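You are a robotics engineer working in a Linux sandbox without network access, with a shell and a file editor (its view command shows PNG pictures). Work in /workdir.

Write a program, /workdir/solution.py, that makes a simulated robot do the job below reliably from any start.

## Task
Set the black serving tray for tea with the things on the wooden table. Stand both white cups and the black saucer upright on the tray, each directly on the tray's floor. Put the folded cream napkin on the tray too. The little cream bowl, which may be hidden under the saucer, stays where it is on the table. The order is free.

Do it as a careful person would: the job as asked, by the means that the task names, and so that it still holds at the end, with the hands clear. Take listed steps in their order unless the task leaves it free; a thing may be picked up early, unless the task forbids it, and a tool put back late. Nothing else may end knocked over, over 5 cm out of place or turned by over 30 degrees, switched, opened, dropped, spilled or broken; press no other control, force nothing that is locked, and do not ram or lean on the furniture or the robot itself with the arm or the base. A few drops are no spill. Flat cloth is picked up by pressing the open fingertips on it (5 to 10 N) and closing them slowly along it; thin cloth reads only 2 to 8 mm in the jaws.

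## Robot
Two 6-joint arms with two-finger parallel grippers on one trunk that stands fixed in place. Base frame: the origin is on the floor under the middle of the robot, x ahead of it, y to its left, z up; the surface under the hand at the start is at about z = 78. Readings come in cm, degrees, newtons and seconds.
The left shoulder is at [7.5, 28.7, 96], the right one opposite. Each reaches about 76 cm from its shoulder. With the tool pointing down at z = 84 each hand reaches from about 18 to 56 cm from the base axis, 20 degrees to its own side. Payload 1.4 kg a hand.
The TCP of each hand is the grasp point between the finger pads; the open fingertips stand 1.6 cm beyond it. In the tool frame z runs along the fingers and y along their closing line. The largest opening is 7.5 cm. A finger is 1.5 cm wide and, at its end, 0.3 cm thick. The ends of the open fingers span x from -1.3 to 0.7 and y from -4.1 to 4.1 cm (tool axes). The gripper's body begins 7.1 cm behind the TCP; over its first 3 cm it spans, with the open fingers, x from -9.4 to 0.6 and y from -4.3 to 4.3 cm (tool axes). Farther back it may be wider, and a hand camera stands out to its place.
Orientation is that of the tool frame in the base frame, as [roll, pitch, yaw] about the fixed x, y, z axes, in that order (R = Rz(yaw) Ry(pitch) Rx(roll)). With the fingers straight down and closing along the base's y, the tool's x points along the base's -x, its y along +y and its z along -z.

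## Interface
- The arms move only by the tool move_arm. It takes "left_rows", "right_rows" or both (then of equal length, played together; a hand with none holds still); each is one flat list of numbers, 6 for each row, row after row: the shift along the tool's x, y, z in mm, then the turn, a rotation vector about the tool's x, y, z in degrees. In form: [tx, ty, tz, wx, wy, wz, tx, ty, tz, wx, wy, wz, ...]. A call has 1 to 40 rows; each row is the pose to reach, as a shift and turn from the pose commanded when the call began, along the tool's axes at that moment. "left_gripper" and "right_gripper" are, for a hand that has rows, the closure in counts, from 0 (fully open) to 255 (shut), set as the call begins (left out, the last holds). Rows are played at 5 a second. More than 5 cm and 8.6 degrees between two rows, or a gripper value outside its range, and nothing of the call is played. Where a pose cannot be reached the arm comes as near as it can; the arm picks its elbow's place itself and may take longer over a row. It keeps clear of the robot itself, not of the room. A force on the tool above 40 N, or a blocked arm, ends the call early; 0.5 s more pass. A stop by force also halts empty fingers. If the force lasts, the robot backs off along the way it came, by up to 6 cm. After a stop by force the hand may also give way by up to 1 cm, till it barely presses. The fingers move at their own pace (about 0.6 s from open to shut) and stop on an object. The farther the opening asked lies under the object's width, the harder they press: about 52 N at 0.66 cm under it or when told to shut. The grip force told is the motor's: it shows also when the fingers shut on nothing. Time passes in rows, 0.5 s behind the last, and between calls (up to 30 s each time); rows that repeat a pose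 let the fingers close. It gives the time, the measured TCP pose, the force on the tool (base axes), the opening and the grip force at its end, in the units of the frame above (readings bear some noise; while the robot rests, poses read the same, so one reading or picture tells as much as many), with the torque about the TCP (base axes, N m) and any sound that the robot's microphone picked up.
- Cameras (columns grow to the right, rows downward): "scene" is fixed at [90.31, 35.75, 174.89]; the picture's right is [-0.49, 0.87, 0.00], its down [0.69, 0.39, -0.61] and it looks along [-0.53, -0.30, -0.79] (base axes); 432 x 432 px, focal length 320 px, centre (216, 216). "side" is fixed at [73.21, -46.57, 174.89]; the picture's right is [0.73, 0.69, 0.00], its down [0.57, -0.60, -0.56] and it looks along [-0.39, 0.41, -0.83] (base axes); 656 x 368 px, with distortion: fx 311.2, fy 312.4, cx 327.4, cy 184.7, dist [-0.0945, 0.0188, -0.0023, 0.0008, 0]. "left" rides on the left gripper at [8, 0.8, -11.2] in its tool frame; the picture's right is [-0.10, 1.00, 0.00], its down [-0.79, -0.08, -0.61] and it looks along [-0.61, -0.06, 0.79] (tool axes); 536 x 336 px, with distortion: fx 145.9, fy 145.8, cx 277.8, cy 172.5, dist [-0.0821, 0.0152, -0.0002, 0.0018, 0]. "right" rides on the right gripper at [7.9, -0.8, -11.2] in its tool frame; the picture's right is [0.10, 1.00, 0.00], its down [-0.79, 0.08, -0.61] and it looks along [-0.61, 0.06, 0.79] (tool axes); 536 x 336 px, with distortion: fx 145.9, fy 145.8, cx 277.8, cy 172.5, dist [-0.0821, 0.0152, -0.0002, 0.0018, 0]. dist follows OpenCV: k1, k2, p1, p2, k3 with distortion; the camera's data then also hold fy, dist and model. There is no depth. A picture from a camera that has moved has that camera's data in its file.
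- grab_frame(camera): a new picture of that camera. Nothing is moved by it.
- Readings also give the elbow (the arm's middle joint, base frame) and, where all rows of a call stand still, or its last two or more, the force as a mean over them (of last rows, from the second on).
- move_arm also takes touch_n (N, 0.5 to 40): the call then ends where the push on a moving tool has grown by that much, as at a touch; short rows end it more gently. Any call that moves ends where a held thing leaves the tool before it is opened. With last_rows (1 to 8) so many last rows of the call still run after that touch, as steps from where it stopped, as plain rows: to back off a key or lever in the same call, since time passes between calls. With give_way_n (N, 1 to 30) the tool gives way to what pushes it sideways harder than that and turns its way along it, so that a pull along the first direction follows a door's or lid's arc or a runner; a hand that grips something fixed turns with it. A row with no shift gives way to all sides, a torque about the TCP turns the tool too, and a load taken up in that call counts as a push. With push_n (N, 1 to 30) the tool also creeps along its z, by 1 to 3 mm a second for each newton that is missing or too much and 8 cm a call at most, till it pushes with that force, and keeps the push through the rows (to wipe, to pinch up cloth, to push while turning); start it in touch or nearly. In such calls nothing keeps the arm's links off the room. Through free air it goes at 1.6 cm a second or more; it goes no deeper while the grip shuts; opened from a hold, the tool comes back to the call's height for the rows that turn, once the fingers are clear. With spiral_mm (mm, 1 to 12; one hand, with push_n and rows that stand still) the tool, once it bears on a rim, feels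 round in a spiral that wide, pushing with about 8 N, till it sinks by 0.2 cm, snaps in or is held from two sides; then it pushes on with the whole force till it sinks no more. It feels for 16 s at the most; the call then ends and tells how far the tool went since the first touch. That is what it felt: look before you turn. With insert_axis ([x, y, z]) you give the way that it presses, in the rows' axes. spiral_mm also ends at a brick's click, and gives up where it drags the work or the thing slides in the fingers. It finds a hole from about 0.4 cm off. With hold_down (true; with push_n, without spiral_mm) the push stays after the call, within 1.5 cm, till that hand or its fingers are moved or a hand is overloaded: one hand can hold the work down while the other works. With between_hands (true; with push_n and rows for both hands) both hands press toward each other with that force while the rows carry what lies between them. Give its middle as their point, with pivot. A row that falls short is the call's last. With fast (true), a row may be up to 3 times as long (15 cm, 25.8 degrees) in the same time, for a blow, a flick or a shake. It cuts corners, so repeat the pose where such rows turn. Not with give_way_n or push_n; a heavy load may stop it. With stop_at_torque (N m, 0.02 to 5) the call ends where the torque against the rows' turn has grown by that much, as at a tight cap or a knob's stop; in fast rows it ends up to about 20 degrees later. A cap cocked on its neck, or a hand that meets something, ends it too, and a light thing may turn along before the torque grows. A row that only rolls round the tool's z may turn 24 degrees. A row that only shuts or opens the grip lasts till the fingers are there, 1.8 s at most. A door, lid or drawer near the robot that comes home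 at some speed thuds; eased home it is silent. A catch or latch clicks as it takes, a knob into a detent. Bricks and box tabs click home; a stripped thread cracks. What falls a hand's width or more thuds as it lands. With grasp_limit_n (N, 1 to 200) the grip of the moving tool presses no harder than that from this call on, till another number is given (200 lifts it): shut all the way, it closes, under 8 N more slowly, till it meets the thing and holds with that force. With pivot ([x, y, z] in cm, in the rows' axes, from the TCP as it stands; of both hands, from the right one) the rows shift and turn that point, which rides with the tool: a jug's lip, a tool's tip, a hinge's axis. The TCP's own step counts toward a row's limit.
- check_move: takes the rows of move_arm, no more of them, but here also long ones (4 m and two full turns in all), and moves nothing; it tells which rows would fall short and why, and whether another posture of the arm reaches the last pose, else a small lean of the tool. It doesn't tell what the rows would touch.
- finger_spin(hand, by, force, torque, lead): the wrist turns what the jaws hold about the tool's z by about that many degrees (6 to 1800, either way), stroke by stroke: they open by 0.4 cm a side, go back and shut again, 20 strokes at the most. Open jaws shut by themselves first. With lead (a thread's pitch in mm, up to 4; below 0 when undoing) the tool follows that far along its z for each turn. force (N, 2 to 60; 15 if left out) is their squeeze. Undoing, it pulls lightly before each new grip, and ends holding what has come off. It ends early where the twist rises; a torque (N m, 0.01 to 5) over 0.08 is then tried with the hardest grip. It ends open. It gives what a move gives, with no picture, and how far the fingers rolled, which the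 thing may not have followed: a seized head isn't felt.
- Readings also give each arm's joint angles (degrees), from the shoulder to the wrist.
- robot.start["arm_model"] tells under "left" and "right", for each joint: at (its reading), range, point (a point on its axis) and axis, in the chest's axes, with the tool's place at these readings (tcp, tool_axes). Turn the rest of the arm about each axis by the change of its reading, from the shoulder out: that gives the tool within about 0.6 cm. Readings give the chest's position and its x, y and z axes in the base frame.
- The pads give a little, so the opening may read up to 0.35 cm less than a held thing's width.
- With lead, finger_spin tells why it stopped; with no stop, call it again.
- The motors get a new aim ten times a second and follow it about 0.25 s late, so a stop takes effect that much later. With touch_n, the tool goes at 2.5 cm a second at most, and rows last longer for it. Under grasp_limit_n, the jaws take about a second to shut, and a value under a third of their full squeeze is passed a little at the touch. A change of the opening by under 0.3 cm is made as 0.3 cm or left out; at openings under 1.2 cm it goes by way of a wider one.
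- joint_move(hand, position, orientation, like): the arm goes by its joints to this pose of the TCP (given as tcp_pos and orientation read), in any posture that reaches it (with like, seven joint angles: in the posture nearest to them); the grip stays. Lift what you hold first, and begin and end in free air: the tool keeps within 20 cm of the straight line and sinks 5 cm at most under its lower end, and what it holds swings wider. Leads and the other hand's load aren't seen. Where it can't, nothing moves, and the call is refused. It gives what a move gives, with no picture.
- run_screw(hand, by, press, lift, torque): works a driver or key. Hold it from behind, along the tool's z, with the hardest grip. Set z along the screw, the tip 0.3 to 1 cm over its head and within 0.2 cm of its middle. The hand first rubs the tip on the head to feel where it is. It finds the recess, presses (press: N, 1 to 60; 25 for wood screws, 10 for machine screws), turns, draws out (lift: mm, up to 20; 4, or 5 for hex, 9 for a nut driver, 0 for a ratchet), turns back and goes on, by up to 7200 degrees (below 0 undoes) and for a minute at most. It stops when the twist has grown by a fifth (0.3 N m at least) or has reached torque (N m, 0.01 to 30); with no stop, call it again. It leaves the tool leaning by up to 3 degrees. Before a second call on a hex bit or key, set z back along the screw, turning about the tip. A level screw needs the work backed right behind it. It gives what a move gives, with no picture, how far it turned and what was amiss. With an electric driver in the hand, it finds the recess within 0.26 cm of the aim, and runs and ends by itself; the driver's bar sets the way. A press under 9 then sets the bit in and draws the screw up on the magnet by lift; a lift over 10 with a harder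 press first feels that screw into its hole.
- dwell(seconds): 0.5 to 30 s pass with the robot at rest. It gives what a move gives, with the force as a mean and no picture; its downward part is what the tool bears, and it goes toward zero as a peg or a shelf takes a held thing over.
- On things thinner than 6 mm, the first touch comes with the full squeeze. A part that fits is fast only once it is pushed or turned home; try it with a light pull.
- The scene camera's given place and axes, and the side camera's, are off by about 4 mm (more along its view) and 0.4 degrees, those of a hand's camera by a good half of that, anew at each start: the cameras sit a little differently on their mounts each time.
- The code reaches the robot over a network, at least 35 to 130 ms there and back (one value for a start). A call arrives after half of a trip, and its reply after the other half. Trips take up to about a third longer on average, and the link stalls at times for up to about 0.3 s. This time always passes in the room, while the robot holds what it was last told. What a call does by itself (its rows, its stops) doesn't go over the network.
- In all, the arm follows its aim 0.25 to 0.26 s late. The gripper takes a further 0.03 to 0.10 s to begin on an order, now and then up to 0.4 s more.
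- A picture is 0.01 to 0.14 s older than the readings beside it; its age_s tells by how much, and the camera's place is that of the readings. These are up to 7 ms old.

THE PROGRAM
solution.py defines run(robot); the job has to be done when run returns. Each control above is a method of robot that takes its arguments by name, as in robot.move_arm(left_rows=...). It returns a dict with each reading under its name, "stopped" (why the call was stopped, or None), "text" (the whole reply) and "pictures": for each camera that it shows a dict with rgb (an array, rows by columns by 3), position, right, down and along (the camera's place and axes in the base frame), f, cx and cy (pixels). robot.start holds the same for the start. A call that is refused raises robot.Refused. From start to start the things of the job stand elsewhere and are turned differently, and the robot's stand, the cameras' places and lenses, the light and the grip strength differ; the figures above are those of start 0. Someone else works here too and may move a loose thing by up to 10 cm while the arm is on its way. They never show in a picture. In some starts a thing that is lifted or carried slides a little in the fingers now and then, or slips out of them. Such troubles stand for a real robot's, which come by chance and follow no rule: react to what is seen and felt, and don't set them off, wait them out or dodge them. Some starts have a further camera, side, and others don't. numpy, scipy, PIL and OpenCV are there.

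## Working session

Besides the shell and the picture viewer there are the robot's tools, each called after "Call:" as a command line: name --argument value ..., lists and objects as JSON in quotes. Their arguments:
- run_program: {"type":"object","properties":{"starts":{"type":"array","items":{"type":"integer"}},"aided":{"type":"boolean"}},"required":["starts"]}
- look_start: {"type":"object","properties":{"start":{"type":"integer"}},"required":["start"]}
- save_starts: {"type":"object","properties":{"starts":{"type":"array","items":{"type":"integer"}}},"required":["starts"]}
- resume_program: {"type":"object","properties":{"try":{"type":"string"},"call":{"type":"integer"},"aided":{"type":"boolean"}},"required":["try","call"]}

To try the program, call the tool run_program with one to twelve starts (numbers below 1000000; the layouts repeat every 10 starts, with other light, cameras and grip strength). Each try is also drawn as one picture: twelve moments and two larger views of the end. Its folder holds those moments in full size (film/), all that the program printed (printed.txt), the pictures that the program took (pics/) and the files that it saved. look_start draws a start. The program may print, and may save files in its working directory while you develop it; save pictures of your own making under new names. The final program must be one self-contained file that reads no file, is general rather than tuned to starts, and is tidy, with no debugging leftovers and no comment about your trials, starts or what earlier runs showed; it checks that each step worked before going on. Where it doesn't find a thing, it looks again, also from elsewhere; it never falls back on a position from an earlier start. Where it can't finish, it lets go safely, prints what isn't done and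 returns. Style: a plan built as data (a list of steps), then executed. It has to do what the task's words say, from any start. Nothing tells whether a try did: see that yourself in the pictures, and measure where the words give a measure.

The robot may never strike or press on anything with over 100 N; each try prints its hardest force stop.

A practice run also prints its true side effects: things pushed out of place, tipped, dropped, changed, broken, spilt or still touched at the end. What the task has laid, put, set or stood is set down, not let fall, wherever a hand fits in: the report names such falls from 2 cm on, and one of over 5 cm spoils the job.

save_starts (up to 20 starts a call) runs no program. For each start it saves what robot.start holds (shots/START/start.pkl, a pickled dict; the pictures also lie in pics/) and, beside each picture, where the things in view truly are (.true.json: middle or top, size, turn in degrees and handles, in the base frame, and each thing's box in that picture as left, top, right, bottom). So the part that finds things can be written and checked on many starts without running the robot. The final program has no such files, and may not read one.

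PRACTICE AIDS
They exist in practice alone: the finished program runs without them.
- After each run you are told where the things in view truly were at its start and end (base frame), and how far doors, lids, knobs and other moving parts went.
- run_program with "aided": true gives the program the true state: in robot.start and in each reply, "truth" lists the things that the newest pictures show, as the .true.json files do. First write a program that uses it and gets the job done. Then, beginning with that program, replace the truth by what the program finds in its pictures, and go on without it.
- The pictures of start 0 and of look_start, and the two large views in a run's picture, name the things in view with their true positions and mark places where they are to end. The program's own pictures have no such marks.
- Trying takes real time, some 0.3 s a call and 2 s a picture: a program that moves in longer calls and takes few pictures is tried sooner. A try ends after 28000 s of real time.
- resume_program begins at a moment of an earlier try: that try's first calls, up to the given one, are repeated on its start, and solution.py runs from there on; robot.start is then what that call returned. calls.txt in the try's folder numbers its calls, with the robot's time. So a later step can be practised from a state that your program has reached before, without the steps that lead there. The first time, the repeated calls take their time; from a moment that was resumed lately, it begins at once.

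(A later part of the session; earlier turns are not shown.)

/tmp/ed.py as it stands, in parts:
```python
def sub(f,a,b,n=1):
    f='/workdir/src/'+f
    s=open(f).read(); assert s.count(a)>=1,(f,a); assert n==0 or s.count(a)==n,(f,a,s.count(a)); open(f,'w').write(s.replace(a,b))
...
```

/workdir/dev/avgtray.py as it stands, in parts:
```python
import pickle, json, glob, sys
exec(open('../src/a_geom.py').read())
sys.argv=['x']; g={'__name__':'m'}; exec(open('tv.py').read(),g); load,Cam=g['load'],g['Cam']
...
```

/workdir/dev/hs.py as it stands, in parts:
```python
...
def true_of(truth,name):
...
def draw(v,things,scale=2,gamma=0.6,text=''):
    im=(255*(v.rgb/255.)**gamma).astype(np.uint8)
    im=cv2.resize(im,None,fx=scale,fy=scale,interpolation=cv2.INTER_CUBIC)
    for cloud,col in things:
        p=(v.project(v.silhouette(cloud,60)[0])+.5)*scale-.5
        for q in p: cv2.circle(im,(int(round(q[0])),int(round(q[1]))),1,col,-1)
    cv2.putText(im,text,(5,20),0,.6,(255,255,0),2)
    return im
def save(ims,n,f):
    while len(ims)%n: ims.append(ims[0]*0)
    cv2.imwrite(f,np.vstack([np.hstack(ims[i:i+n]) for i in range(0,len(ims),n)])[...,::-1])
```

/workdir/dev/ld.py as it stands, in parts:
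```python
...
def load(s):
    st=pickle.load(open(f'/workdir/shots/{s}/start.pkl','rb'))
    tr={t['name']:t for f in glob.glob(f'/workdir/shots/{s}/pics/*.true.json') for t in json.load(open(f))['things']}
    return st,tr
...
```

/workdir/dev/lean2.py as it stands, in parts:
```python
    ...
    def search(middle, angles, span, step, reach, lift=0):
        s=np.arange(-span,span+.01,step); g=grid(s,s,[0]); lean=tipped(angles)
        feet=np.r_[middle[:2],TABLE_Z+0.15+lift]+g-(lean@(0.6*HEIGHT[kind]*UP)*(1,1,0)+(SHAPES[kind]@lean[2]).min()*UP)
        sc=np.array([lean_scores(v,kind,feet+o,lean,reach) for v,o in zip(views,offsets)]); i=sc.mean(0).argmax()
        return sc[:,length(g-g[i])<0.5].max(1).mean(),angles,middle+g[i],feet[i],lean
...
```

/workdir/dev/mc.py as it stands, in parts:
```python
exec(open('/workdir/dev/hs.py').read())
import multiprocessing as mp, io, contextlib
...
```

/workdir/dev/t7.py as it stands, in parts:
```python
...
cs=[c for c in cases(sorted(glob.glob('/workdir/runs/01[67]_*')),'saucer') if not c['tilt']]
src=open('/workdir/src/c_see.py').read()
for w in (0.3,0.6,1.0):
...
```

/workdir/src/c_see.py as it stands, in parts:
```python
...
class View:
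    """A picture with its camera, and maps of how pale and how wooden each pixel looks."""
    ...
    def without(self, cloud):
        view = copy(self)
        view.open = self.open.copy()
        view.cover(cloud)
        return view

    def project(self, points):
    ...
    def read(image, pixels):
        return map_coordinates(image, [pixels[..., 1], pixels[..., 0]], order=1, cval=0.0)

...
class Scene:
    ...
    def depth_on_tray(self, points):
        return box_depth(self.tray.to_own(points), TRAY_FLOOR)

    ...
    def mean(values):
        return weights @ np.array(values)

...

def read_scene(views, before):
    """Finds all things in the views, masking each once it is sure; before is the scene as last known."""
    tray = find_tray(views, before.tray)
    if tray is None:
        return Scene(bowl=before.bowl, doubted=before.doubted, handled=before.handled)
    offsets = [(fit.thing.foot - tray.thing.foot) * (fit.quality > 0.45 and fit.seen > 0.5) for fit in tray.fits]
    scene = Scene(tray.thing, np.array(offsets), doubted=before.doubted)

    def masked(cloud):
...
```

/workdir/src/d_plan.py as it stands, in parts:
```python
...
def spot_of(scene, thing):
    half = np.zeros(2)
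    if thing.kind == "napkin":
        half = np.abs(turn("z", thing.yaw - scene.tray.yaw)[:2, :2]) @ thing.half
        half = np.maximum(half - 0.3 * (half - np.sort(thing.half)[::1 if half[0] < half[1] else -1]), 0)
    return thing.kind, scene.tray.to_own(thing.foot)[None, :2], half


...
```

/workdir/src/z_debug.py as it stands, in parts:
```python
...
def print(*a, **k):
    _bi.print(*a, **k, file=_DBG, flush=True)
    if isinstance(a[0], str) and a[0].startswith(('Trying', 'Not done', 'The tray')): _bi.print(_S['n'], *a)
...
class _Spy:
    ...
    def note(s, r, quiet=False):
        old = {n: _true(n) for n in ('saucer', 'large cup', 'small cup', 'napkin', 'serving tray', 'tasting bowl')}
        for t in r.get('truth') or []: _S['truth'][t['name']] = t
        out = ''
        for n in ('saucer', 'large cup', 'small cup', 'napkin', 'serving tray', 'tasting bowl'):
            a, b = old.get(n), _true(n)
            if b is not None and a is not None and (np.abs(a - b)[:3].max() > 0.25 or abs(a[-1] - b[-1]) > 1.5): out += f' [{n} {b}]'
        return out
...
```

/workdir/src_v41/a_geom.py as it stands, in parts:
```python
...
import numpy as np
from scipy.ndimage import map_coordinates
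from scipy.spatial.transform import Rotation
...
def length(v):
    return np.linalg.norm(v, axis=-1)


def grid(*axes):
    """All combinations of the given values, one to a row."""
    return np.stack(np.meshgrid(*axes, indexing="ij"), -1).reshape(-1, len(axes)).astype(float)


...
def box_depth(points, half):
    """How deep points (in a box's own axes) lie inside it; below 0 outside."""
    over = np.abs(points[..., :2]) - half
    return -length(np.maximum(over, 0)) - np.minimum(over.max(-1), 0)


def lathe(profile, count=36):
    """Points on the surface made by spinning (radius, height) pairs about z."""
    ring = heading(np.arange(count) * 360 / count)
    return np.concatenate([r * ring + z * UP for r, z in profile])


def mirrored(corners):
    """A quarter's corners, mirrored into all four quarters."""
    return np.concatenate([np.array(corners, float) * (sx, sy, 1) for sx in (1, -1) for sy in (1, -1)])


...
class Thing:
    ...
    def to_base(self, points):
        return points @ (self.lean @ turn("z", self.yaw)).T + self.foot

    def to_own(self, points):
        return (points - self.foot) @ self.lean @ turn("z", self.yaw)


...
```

View /workdir/pics/m1.png

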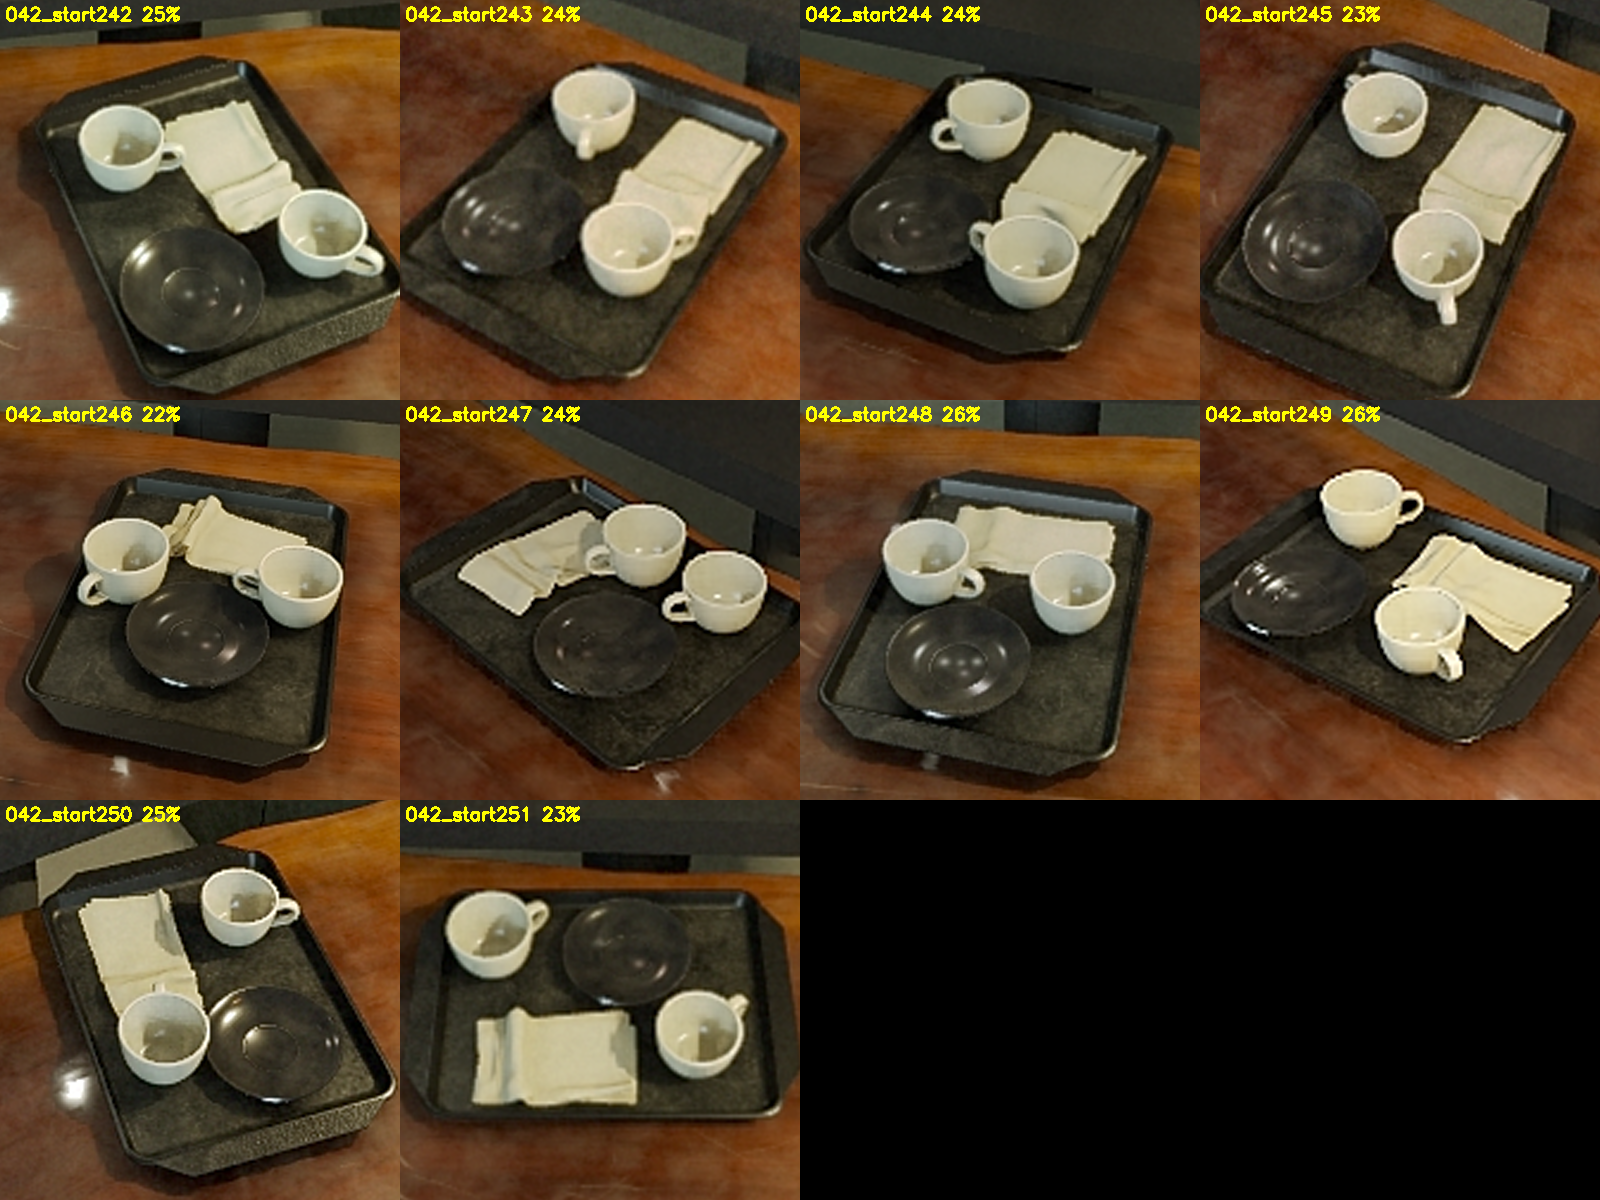

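```bash
cd /workdir; export OMP_NUM_THREADS=1 OPENBLAS_NUM_THREADS=1; awk '/SLIDE napkin/{f=1} f' runs/042_start247/dbg.txt | grep -v -E "PLUMB|rise|swing|park" | cut -c1-330 | head -90; cat > /tmp/n1.py <<'E'
exec(open('/workdir/dev/hs.py').read())
L=pickle.load(open('/workdir/runs/042_start247/log.pkl','rb'))
P=[e for e in L if e[0]=='pic' and e[2] in('scene','side') and 'survey' in e[5]]
ims=[]
for p in P[-10:]:
    v=View(p[3]); t=true_of(p[4],'serving tray')[0]
    s=400/(length(v.place-t)**-1*v.focal[0]*46)
    im=draw(v,[],scale=s,gamma=0.8); m=(v.project(t)*s).astype(int)+300
    im=np.pad(im,((300,300),(300,300),(0,0)))[m[1]-200:m[1]+200,m[0]-200:m[0]+200].copy()
    cv2.putText(im,str(p[1]),(5,20),0,.6,(255,255,0),2); ims.append(im)
save(ims[:8],4,'/workdir/pics/m1.png')
E
python3 /tmp/n1.py
```

```text
    SLIDE napkin right [ 72.2 -32.6  78.4] [-8.  8.  0.]
76 r move<travel t212 [ 71.1 -32.3  87.6] el52 Fz 1.3 w 0.0 
    NAPKIN shift [ 0.1 -0.2  0. ] e[0.3 0.2]
78 r move<slide t214 [ 71.3 -32.3  80.8] el55 Fz 2.2 w 0.0 
79 r touch_down<slide t217 [ 72.2 -32.4  79.4] el56 Fz 4.1 w 0.0  [napkin [ 73.8 -34.1  79.   27. ]]
80 r move<slide t223 [ 64.7 -24.8  79.5] el92 Fz 0.8 w 0.0  [napkin [ 66.4 -27.   79.   27. ]]
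81 r move<slide t225 [ 63.7 -24.5  81.7] el86 Fz -2.2 w 0.0  [napkin [ 65.7 -26.8  79.1  27. ]]
85 | SCENE | tray[42.1 -5.2 78. ] e[ 0.2  0.1 -0. ] y0 | saucer[47.4  0.4 78.3] e[ 0.5  0.3 -0. ] | napkin[ 66.  -26.4  78. ] e[0.3 0.5] h[10.1  5.5] y66 | bowl[ 53.1 -39.9  78. ] e[0.2 0.3 0. ] | cup[44.  28.9 78. ] e[ 0.4  0.3 -0. ] y2 | cup[ 32.9 -35.5  78. ] e[-0.1  0.3 -0. ] y2
    ARRANGE napkin[ 41.3 -15.4]y355 cup[35.4  7.1] cup[34.5 -4.6] gap 1.7
    DRAG [0. 0. 0.]
    ARRANGE napkin[ 41.3 -15.4]y355 cup[35.4  7.1] cup[34.5 -4.6] gap 1.7
87 r move<travel t245 [ 62.4 -31.1  86.9] el47 Fz -1.1 w 7.51 
    NAPKIN shift [ 0.1 -0.3  0. ] e[0.4 0.1]
89 r move<pinch_napkin t247 [ 64.2 -31.5  82.7] el51 Fz 1.8 w 7.51 
91 r move<pinch_napkin t249 [ 64.  -31.5  80.1] el55 Fz 3.0 w 7.51 
92 r press<press_until t251 [ 63.9 -31.5  80. ] el54 Fz 5.5 w 7.51 
93 r press<press_until t252 [ 63.9 -31.4  79.9] el55 Fz 8.3 w 7.51 
94 r grip<pinch_napkin t254 [ 63.9 -31.4  79.9] el55 Fz 6.7 w 5.92  [napkin [ 65.7 -27.3  79.8  26. ]]
95 r grip<pinch_napkin t255 [ 63.9 -31.4  79.9] el55 Fz 7.7 w 4.51  [napkin [ 65.8 -27.6  80.5  24. ]]
96 r grip<pinch_napkin t256 [ 63.9 -31.4  79.9] el55 Fz 6.0 w 2.89  [napkin [ 65.9 -27.6  80.6  22. ]]
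97 r grip<pinch_napkin t258 [ 64.  -31.4  79.9] el56 Fz 6.3 w 1.41 
98 r grip<pinch_napkin t264 [ 64.  -31.4  79.9] el56 Fz 6.4 w 0.63 
99 r press<pinch_napkin t266 [ 64.1 -31.5  80.1] el55 Fz 1.1 w 0.63 
100 r move<pinch_napkin t269 [ 62.1 -29.   86.6] el51 Fz -4.0 w 0.63  [napkin [ 64.  -26.8  87.4  15. ]]
101 r move<pinch_napkin t272 [ 56.8 -25.1  97.4] el53 Fz 0.2 w 0.63  [napkin [ 57.3 -25.2  98.2   6. ]]
106 r lay_napkin<set_napkin t286 [ 45.3 -15.6  80.4] el98 Fz 3.0 w 0.59  [napkin [ 41.2 -14.4  81.6  19. ]]
107 r grip<lay_napkin t288 [ 45.2 -15.6  80.2] el98 Fz 1.4 w 1.48  [napkin [ 41.2 -14.4  81.1  20. ]]
108 r press<press_until t290 [ 45.2 -15.6  80.1] el98 Fz 4.0 w 1.48 
109 r grip<lay_napkin t291 [ 45.2 -15.6  80.1] el98 Fz 3.6 w 3.0  [napkin [ 41.3 -14.2  80.9  22. ]]
110 r grip<lay_napkin t292 [ 45.2 -15.6  80.1] el98 Fz 3.7 w 4.48  [napkin [ 41.2 -14.3  80.6  23. ]]
111 r grip<lay_napkin t294 [ 45.3 -15.6  80.1] el98 Fz 4.1 w 5.96 
112 r grip<lay_napkin t295 [ 45.3 -15.6  80.1] el98 Fz 4.1 w 7.47  [napkin [ 40.  -14.5  80.4  24. ]]
113 r press<lay_napkin t297 [ 45.3 -15.5  80.2] el98 Fz 0.3 w 7.47 
114 r move<lay_napkin t299 [ 45.5 -15.4  85.6] el92 Fz -2.6 w 7.47 
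118 | SCENE | tray[42.2 -5.1 78. ] e[ 0.3  0.2 -0. ] y0 | saucer[47.5  0.5 78.3] e[ 0.6  0.4 -0. ] | napkin[ 39.7 -15.   78.3] e[-0.4 -0.5] h[9.3 5.3] y171 | bowl[ 53.2 -39.9  78. ] e[0.3 0.3 0. ] | cup[44.  28.9 78. ] e[ 0.4  0.3 -0. ] y2 | cup[ 33.  -35.5  78. ] e[-0.   0.3 -0. ] y2
    ARRANGE cup[35.5  7.3] cup[34.5 -4. ] gap 1.5
    ARRANGE cup[35.5  7.3] cup[34.5 -4. ] gap 1.5
    TRANSFER left tilt 9 [-0.3 -4.3  5.1] 264.0 324.0
121 l move<travel t328 [39.7 29.5 90.9] el108 Fz 0.7 w 4.4 
    122 DISH [42.6 28.5 76.8] e[-1.  -0.1 -1.2] y2 [0.3 3.4] q0.71 s0.94
123 l move<pick_dish t330 [39.  29.2 87. ] el111 Fz 1.0 w 4.4 
    124 DISH [42.9 28.4 76.8] e[-0.7 -0.1 -1.2] y2 [0.3 2.8] q0.67 s0.88
125 l move<pick_dish t332 [38.8 29.2 82.8] el117 Fz 2.3 w 4.4 
126 l grip<pick_dish t336 [39.  29.2 82.6] el118 Fz 0.8 w 0.67  [small cup [ 42.9  28.2  78.  -90.    2. ]]
    CARRY top 4.5
127 l move<bring_dish t337 [38.3 29.4 86.3] el113 Fz -4.1 w 0.67  [small cup [ 42.1  28.2  81.5 -90.    1. ]]
128 l move<bring_dish t338 [38.9 29.2 86.5] el113 Fz -3.0 w 0.67  [small cup [ 42.8  28.1  81.8 -90.    1. ]]
129 l bring_dish<set_dish t342 [32.8  4.3 86.5] el95 Fz -2.0 w 0.67  [small cup [ 35.3   6.1  81.3 -30.    4. ]]
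    HELD [ 1.  -1.2  0. ] true e[0.2 1.5 0.5] y30
    PLACE [34.5  8.5 78.3]
132 l move<release_dish t345 [31.9  5.1 84.8] el101 Fz -2.5 w 0.63  [small cup [ 34.3   7.   79.5 -30.    3. ]]
133 l touch_down<release_dish t348 [32.1  4.9 83.6] el103 Fz 3.3 w 0.63  [small cup [ 34.5   6.8  78.3 -29.    3. ]]
134 l grip<release_dish t350 [32.4  4.7 83.5] el103 Fz 2.7 w 2.44  [small cup [ 34.5   6.6  78.3 -30.    0. ]]
135 l move<release_dish t352 [32.5  4.8 87.7] el94 Fz -2.1 w 2.44 
139 | SCENE | tray[42.2 -5.1 78. ] e[ 0.3  0.2 -0. ] y0 | saucer[47.5  0.5 78.3] e[ 0.6  0.4 -0. ] | napkin[ 39.7 -15.   78.3] e[-0.4 -0.5] h[9.3 5.4] y170 | bowl[ 53.2 -39.9  78. ] e[0.3 0.3 0. ] | cup[35.2  7.  78.3] e[ 0.7  0.4 -0. ] y0 | cup[ 33.  -35.5  78. ] e[0.  0.3 0. ] y2
    ARRANGE cup[34.5 -4.1] gap 1.4
    ARRANGE cup[34.5 -4.1] gap 1.4
    TRANSFER right tilt 9 [-0.3 -4.3  5.1] 324.0 324.0
    141 DISH [ 32.1 -36.4  78.6] e[-0.9 -0.6  0.6] y2 [-2.1  2. ] q0.72 s0.93
142 r move<pick_dish t370 [ 30.  -39.4  88.9] el123 Fz 1.6 w 4.37  [large cup [ 29.8 -31.2  78.  -28.    0. ]]
    143 DISH [ 33.9 -38.7  77.3] e[ 4.1 -7.5 -0.7] y3 [-3.  -0.6] q0.14 s0.86
Trying to stand the second cup on the tray: the hand does not see the cup where it was.
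147 | SCENE | tray[42.2 -5.1 78. ] e[ 0.3  0.2 -0. ] y0 | saucer[47.5  0.5 78.3] e[ 0.6  0.4 -0. ] | napkin[ 39.7 -15.   78.3] e[-0.4 -0.5] h[9.3 5.4] y170 | bowl[ 53.2 -39.9  78. ] e[ 0.3  0.3 -0. ] | cup[ 30. -31.  78.] e[ 0.2  0.2 -0. ] y3 | cup[35.2  6.9 78.3] e[0.7 0.4 0. ] y0
    ARRANGE cup[34.5 -4.1] gap 1.4
    ARRANGE cup[34.5 -4.1] gap 1.4
    TRANSFER right tilt 9 [-0.3 -4.3  5.1] 348.0 348.0
    149 DISH [ 29.2 -32.1  78.6] e[-0.6 -1.   0.6] y3 [-3.3  0.1] q0.71 s0.93
150 r move<pick_dish t384 [ 28.2 -35.6  88.8] el129 Fz 0.8 w 4.37 
    151 DISH [ 29.2 -32.   78.5] e[-0.7 -0.8  0.5] y3 [-2.7  1.7] q0.66 s0.88
152 r move<pick_dish t386 [ 28.  -35.7  83.6] el135 Fz 1.2 w 4.37 
153 r grip<pick_dish t390 [ 27.9 -35.6  83.4] el135 Fz 0.6 w 0.67  [large cup [ 29.6 -31.5  78.  -26.    0. ]]
    CARRY top 4.5
154 r move<bring_dish t392 [ 27.8 -35.9  87.6] el130 Fz -5.9 w 0.67  [large cup [ 29.5 -31.8  82.  -27.    1. ]]
155 r bring_dish<set_dish t396 [33.4 -8.4 87.3] el102 Fz -3.2 w 0.67  [large cup [ 34.7  -4.8  81.3 -27.    3. ]]
    HELD [ 0.9 -0.   0. ] true e[-0.2  0.5  0.5] y27
    PLACE [33.7 -4.1 78.3]
158 r move<release_dish t399 [32.4 -8.5 85.4] el107 Fz -3.5 w 0.67  [large cup [ 33.7  -5.1  79.5 -27.    4. ]]
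159 r touch_down<release_dish t402 [32.8 -8.2 84.1] el109 Fz 2.7 w 0.67  [large cup [ 34.2  -4.7  78.3 -27.    2. ]]
160 r grip<release_dish t404 [32.8 -8.2 84.1] el109 Fz -1.1 w 2.44 
161 r move<release_dish t407 [33.1 -7.9 88.8] el102 Fz -2.4 w 2.44 
165 | SCENE | tray[42.1 -5.1 78. ] e[ 0.2  0.2 -0. ] y0 | saucer[47.4  0.5 78.3] e[ 0.5  0.4 -0. ] | napkin[ 39.9 -15.   78.3] e[-0.2 -0.6] h[9.1 5.3] y171 | bowl[ 53.2 -39.9  78. ] e[0.3 0.3 0. ] | cup[34.3 -4.4 78.3] e[ 0.1  0.4 -0.1] y-143 | cup[35.2  6.9 78.3] e[0.7 0.4 0. ] y0
The tray is set.
```

View /workdir/pics/m1.png

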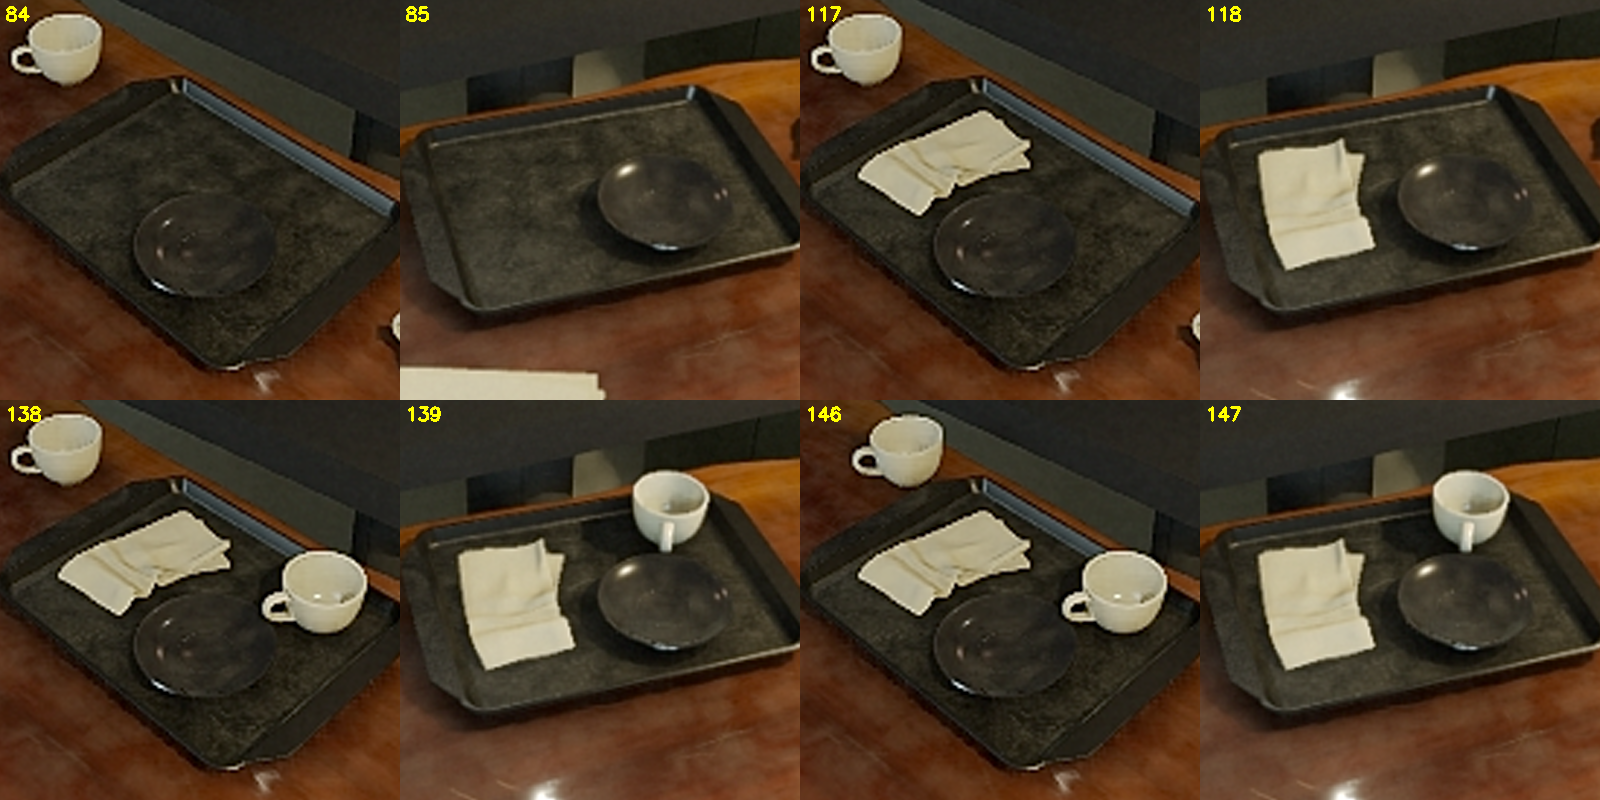

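```bash
cd /workdir; export OMP_NUM_THREADS=1 OPENBLAS_NUM_THREADS=1; cat > /tmp/n2.py <<'E'
exec(open('/workdir/dev/hs.py').read())
import re,os
out=[];D=[]
for r in sorted(glob.glob('/workdir/runs/0[1-4]*')):
    if int(r.split('/')[-1][:3])<16 or not os.path.exists(r+'/log.pkl'): continue
    try: L=pickle.load(open(f'{r}/log.pkl','rb'))
    except Exception: continue
    P={e[1]:e for e in L if e[0]=='pic'}
    first=True
    for line in open(r+'/dbg.txt'):
        m=re.match(r'(\d+) \| SCENE.*napkin\[\s*(\S+)\s+(\S+)\s+(\S+)\s*\] e\S.*? h\[\s*(\S+)\s+(\S+)\s*\] y(-?\d+)',line)
        if not m or int(m[1]) not in P: continue
        n=int(m[1]); tr=P[n][4]
        if 'napkin' not in tr or 'serving tray' not in tr: continue
        t=true_of(tr,'serving tray'); sc=Scene(Thing('tray',t[0],t[1]))
        e=re.search(r'tray\[.*?\] e\[\s*(\S+)\s+(\S+)',line)
        nap=Thing('napkin',np.array([float(m[2])-float(e[1]),float(m[3])-float(e[2]),78.3]),float(m[7]),np.array([float(m[5]),float(m[6])]))
        if sc.depth_on_tray(nap.foot)<0: continue
        _,pl,half=spot_of(sc,nap); C=np.array(tr['napkin']['corners'])
        pro=-box_depth(sc.tray.to_own(C)[:,:2]-pl,half).min()
        pics=[P[k][3] for k in (n-1,n) if k in P and P[k][2] in ('scene','side')]
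        D.append((r.split('/')[-1],n,pics,tr,nap,first))
        if first:
            tr=list(P.values())[-1][4]; C=np.array(tr['napkin']['corners']); hull=cv2.convexHull(C[:,:2].astype(np.float32))
            d=[-cv2.pointPolygonTest(hull,tuple(map(float,true_of(tr,c)[0][:2])),True)-rad for c,rad in(('small cup',2.1),('large cup',2.2),('saucer',4.2))]
            out.append((r.split('/')[-1],pro,min(d[:2]),d[2],len(C)))
        first=False
pickle.dump(D,open('/tmp/naps.pkl','wb'))
print(len(out),len(D)); A=np.array([o[1:] for o in out])
print('protrusion',np.percentile(A[:,0],[10,50,75,90,95,99]))
print('cup gap',np.sort(A[:,1])[:12],'saucer gap',np.sort(A[:,2])[:8],A[:,3].mean())
for o in sorted(out,key=lambda o:-o[1])[:12]: print(o[0],np.array(o[1:]).round(1))
E
python3 /tmp/n2.py
```

```text
Traceback (most recent call last):
  File "/tmp/n2.py", line 10, in <module>
    for line in open(r+'/dbg.txt'):
                ~~~~^^^^^^^^^^^^^^
FileNotFoundError: [Errno 2] No such file or directory: '/workdir/runs/016_start2/dbg.txt'
```

```bash
cd /workdir; export OMP_NUM_THREADS=1 OPENBLAS_NUM_THREADS=1; sed -i "s#not os.path.exists(r+'/log.pkl')#not os.path.exists(r+'/log.pkl') or not os.path.exists(r+'/dbg.txt')#" /tmp/n2.py; python3 /tmp/n2.py
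```

```text
80 314
protrusion [0.29 0.69 0.97 1.52 2.17 2.65]
cup gap [-0.18  0.47  0.85  1.17  1.65  1.72  1.94  1.98  2.26  2.38  2.53  2.58] saucer gap [2.27 2.56 2.56 2.57 2.73 2.93 3.17 3.21] 4.0
020_start24 [ 2.7  3.8 26.1  4. ]
040_start240 [2.6 2.  3.5 4. ]
021_start24 [2.5 4.2 3.5 4. ]
038_start20 [2.5 1.7 3.4 4. ]
042_start247 [ 2.2 -0.2  6.2  4. ]
037_start214 [1.9 4.  5.1 4. ]
038_start224 [1.8 5.6 3.2 4. ]
040_start234 [1.6 3.7 2.7 4. ]
040_start239 [1.5 3.5 5.8 4. ]
042_start244 [1.5 4.8 5.  4. ]
040_start232 [1.4 4.7 4.6 4. ]
021_start34 [1.3 4.6 6.5 4. ]
```

```bash
cd /workdir; export OMP_NUM_THREADS=1 OPENBLAS_NUM_THREADS=1; python3 - <<'E'
exec(open('/tmp/ed.py').read())
sub('c_see.py','''def read_scene(views, before):''','''def stray_corners(views, scene):
    """The places, in the tray's axes, where the napkin's layers stick out of its outline."""
    napkin = scene.napkin
    places = grid(np.arange(-16, 16.1, 0.4), np.arange(-12.8, 12.9, 0.4), [0.6])
    points = scene.tray.to_base(places)
    out = -box_depth(napkin.to_own(points), napkin.half)
    cloth = bare = False
    for view, offset in zip(views, scene.offsets):
        for cup in scene.cups:
            view = view.without(lathe([(2.5, 0), (7.5, 3), (7.5, 6.6)]) + cup.foot + offset)
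        pixels = view.project(points + offset)
        pale, seen = view.read(view.pale, pixels), view.read(view.open, pixels) > 0.99
        light = pale > np.median(pale[out < 0]) - 0.9
        cloth, bare = cloth | seen & light, bare | seen & ~light
    parts = label((cloth & ~bare | (out < 0)).reshape(-1, len(np.unique(places[:, 1]))))[0].ravel()
    out[parts != parts[out.argmin()]] = 0
    corners = []
    while out.max() > 0.8:
        corners.append(places[out.argmax(), :2])
        out[length(places[:, :2] - corners[-1]) < 3] = 0
    return corners


def read_scene(views, before):''')
sub('a_geom.py','from scipy.ndimage import map_coordinates','from scipy.ndimage import label, map_coordinates')
E
cat > /tmp/n3.py <<'E'
exec(open('/workdir/dev/hs.py').read())
import multiprocessing as mp
D=pickle.load(open('/tmp/naps.pkl','rb'))
def j(d):
    name,n,pics,tr,nap,first=d; res=[]
    for k in (2,1):
        views=[View(p) for p in pics[:k]]
        b=Scene(); b.bowl=Thing('bowl',true_of(tr,'tasting bowl')[0]); b.handled=Thing('saucer',true_of(tr,'saucer')[0]); b.upright=[b.handled.foot]
        sc=read_scene(views,b)
        if not sc.napkin: res.append(None); continue
        c=stray_corners(views,sc); P=[sc.tray.to_base(np.r_[p,0.6]) for p in c]
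        res.append((sc,P,[-box_depth(sc.napkin.to_own(p),sc.napkin.half) for p in P]))
    return res
D=[d for d in D if d[5]]+[d for d in D if not d[5]][::3]
with mp.Pool(2) as p: R=p.map(j,D)
pickle.dump((D,R),open('/tmp/n3.pkl','wb'))
for k in (0,1):
    m=np.array([max(r[k][2],default=0) for r in R if r[k]]); print(len(m),np.histogram(m,[0,.5,1.2,1.6,2,2.5,3,4,20])[0],np.mean([len(r[k][2]) for r in R if r[k]]))
ims=[]
for k in (0,1):
  for i in sorted(range(len(R)),key=lambda i:-max(R[i][k][2],default=0) if R[i][k] else 0)[:8]:
    sc,P,o=R[i][k]; v=View(D[i][2][0]); t=sc.napkin.foot
    s=400/(length(v.place-t)**-1*v.focal[0]*36)
    im=draw(v,[(sc.napkin.to_base(mirrored([(*sc.napkin.half,0.3)]))+sc.offsets[0],(0,255,0))],scale=s,gamma=0.8)
    for p in P: cv2.circle(im,tuple(((v.project(p+sc.offsets[0])+.5)*s).astype(int).tolist()),4,(255,0,0),-1)
    m=(v.project(t)*s).astype(int)+300
    im=np.pad(im,((300,300),(300,300),(0,0)))[m[1]-150:m[1]+150,m[0]-200:m[0]+200].copy()
    cv2.putText(im,f'{D[i][0]} {2-k}cam {max(o):.1f}',(5,20),0,.6,(255,255,0),2); ims.append(im)
save(ims,4,'/workdir/pics/m1.png')
E
time timeout 570 python3 /tmp/n3.py
```

```text
158 [113  18   7   6   8   6   0   0] 0.34810126582278483
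158 [116  17   5   6  10   3   1   0] 0.3670886075949367
real	8m14.364s
user	15m22.425s
sys	0m0.693s
```

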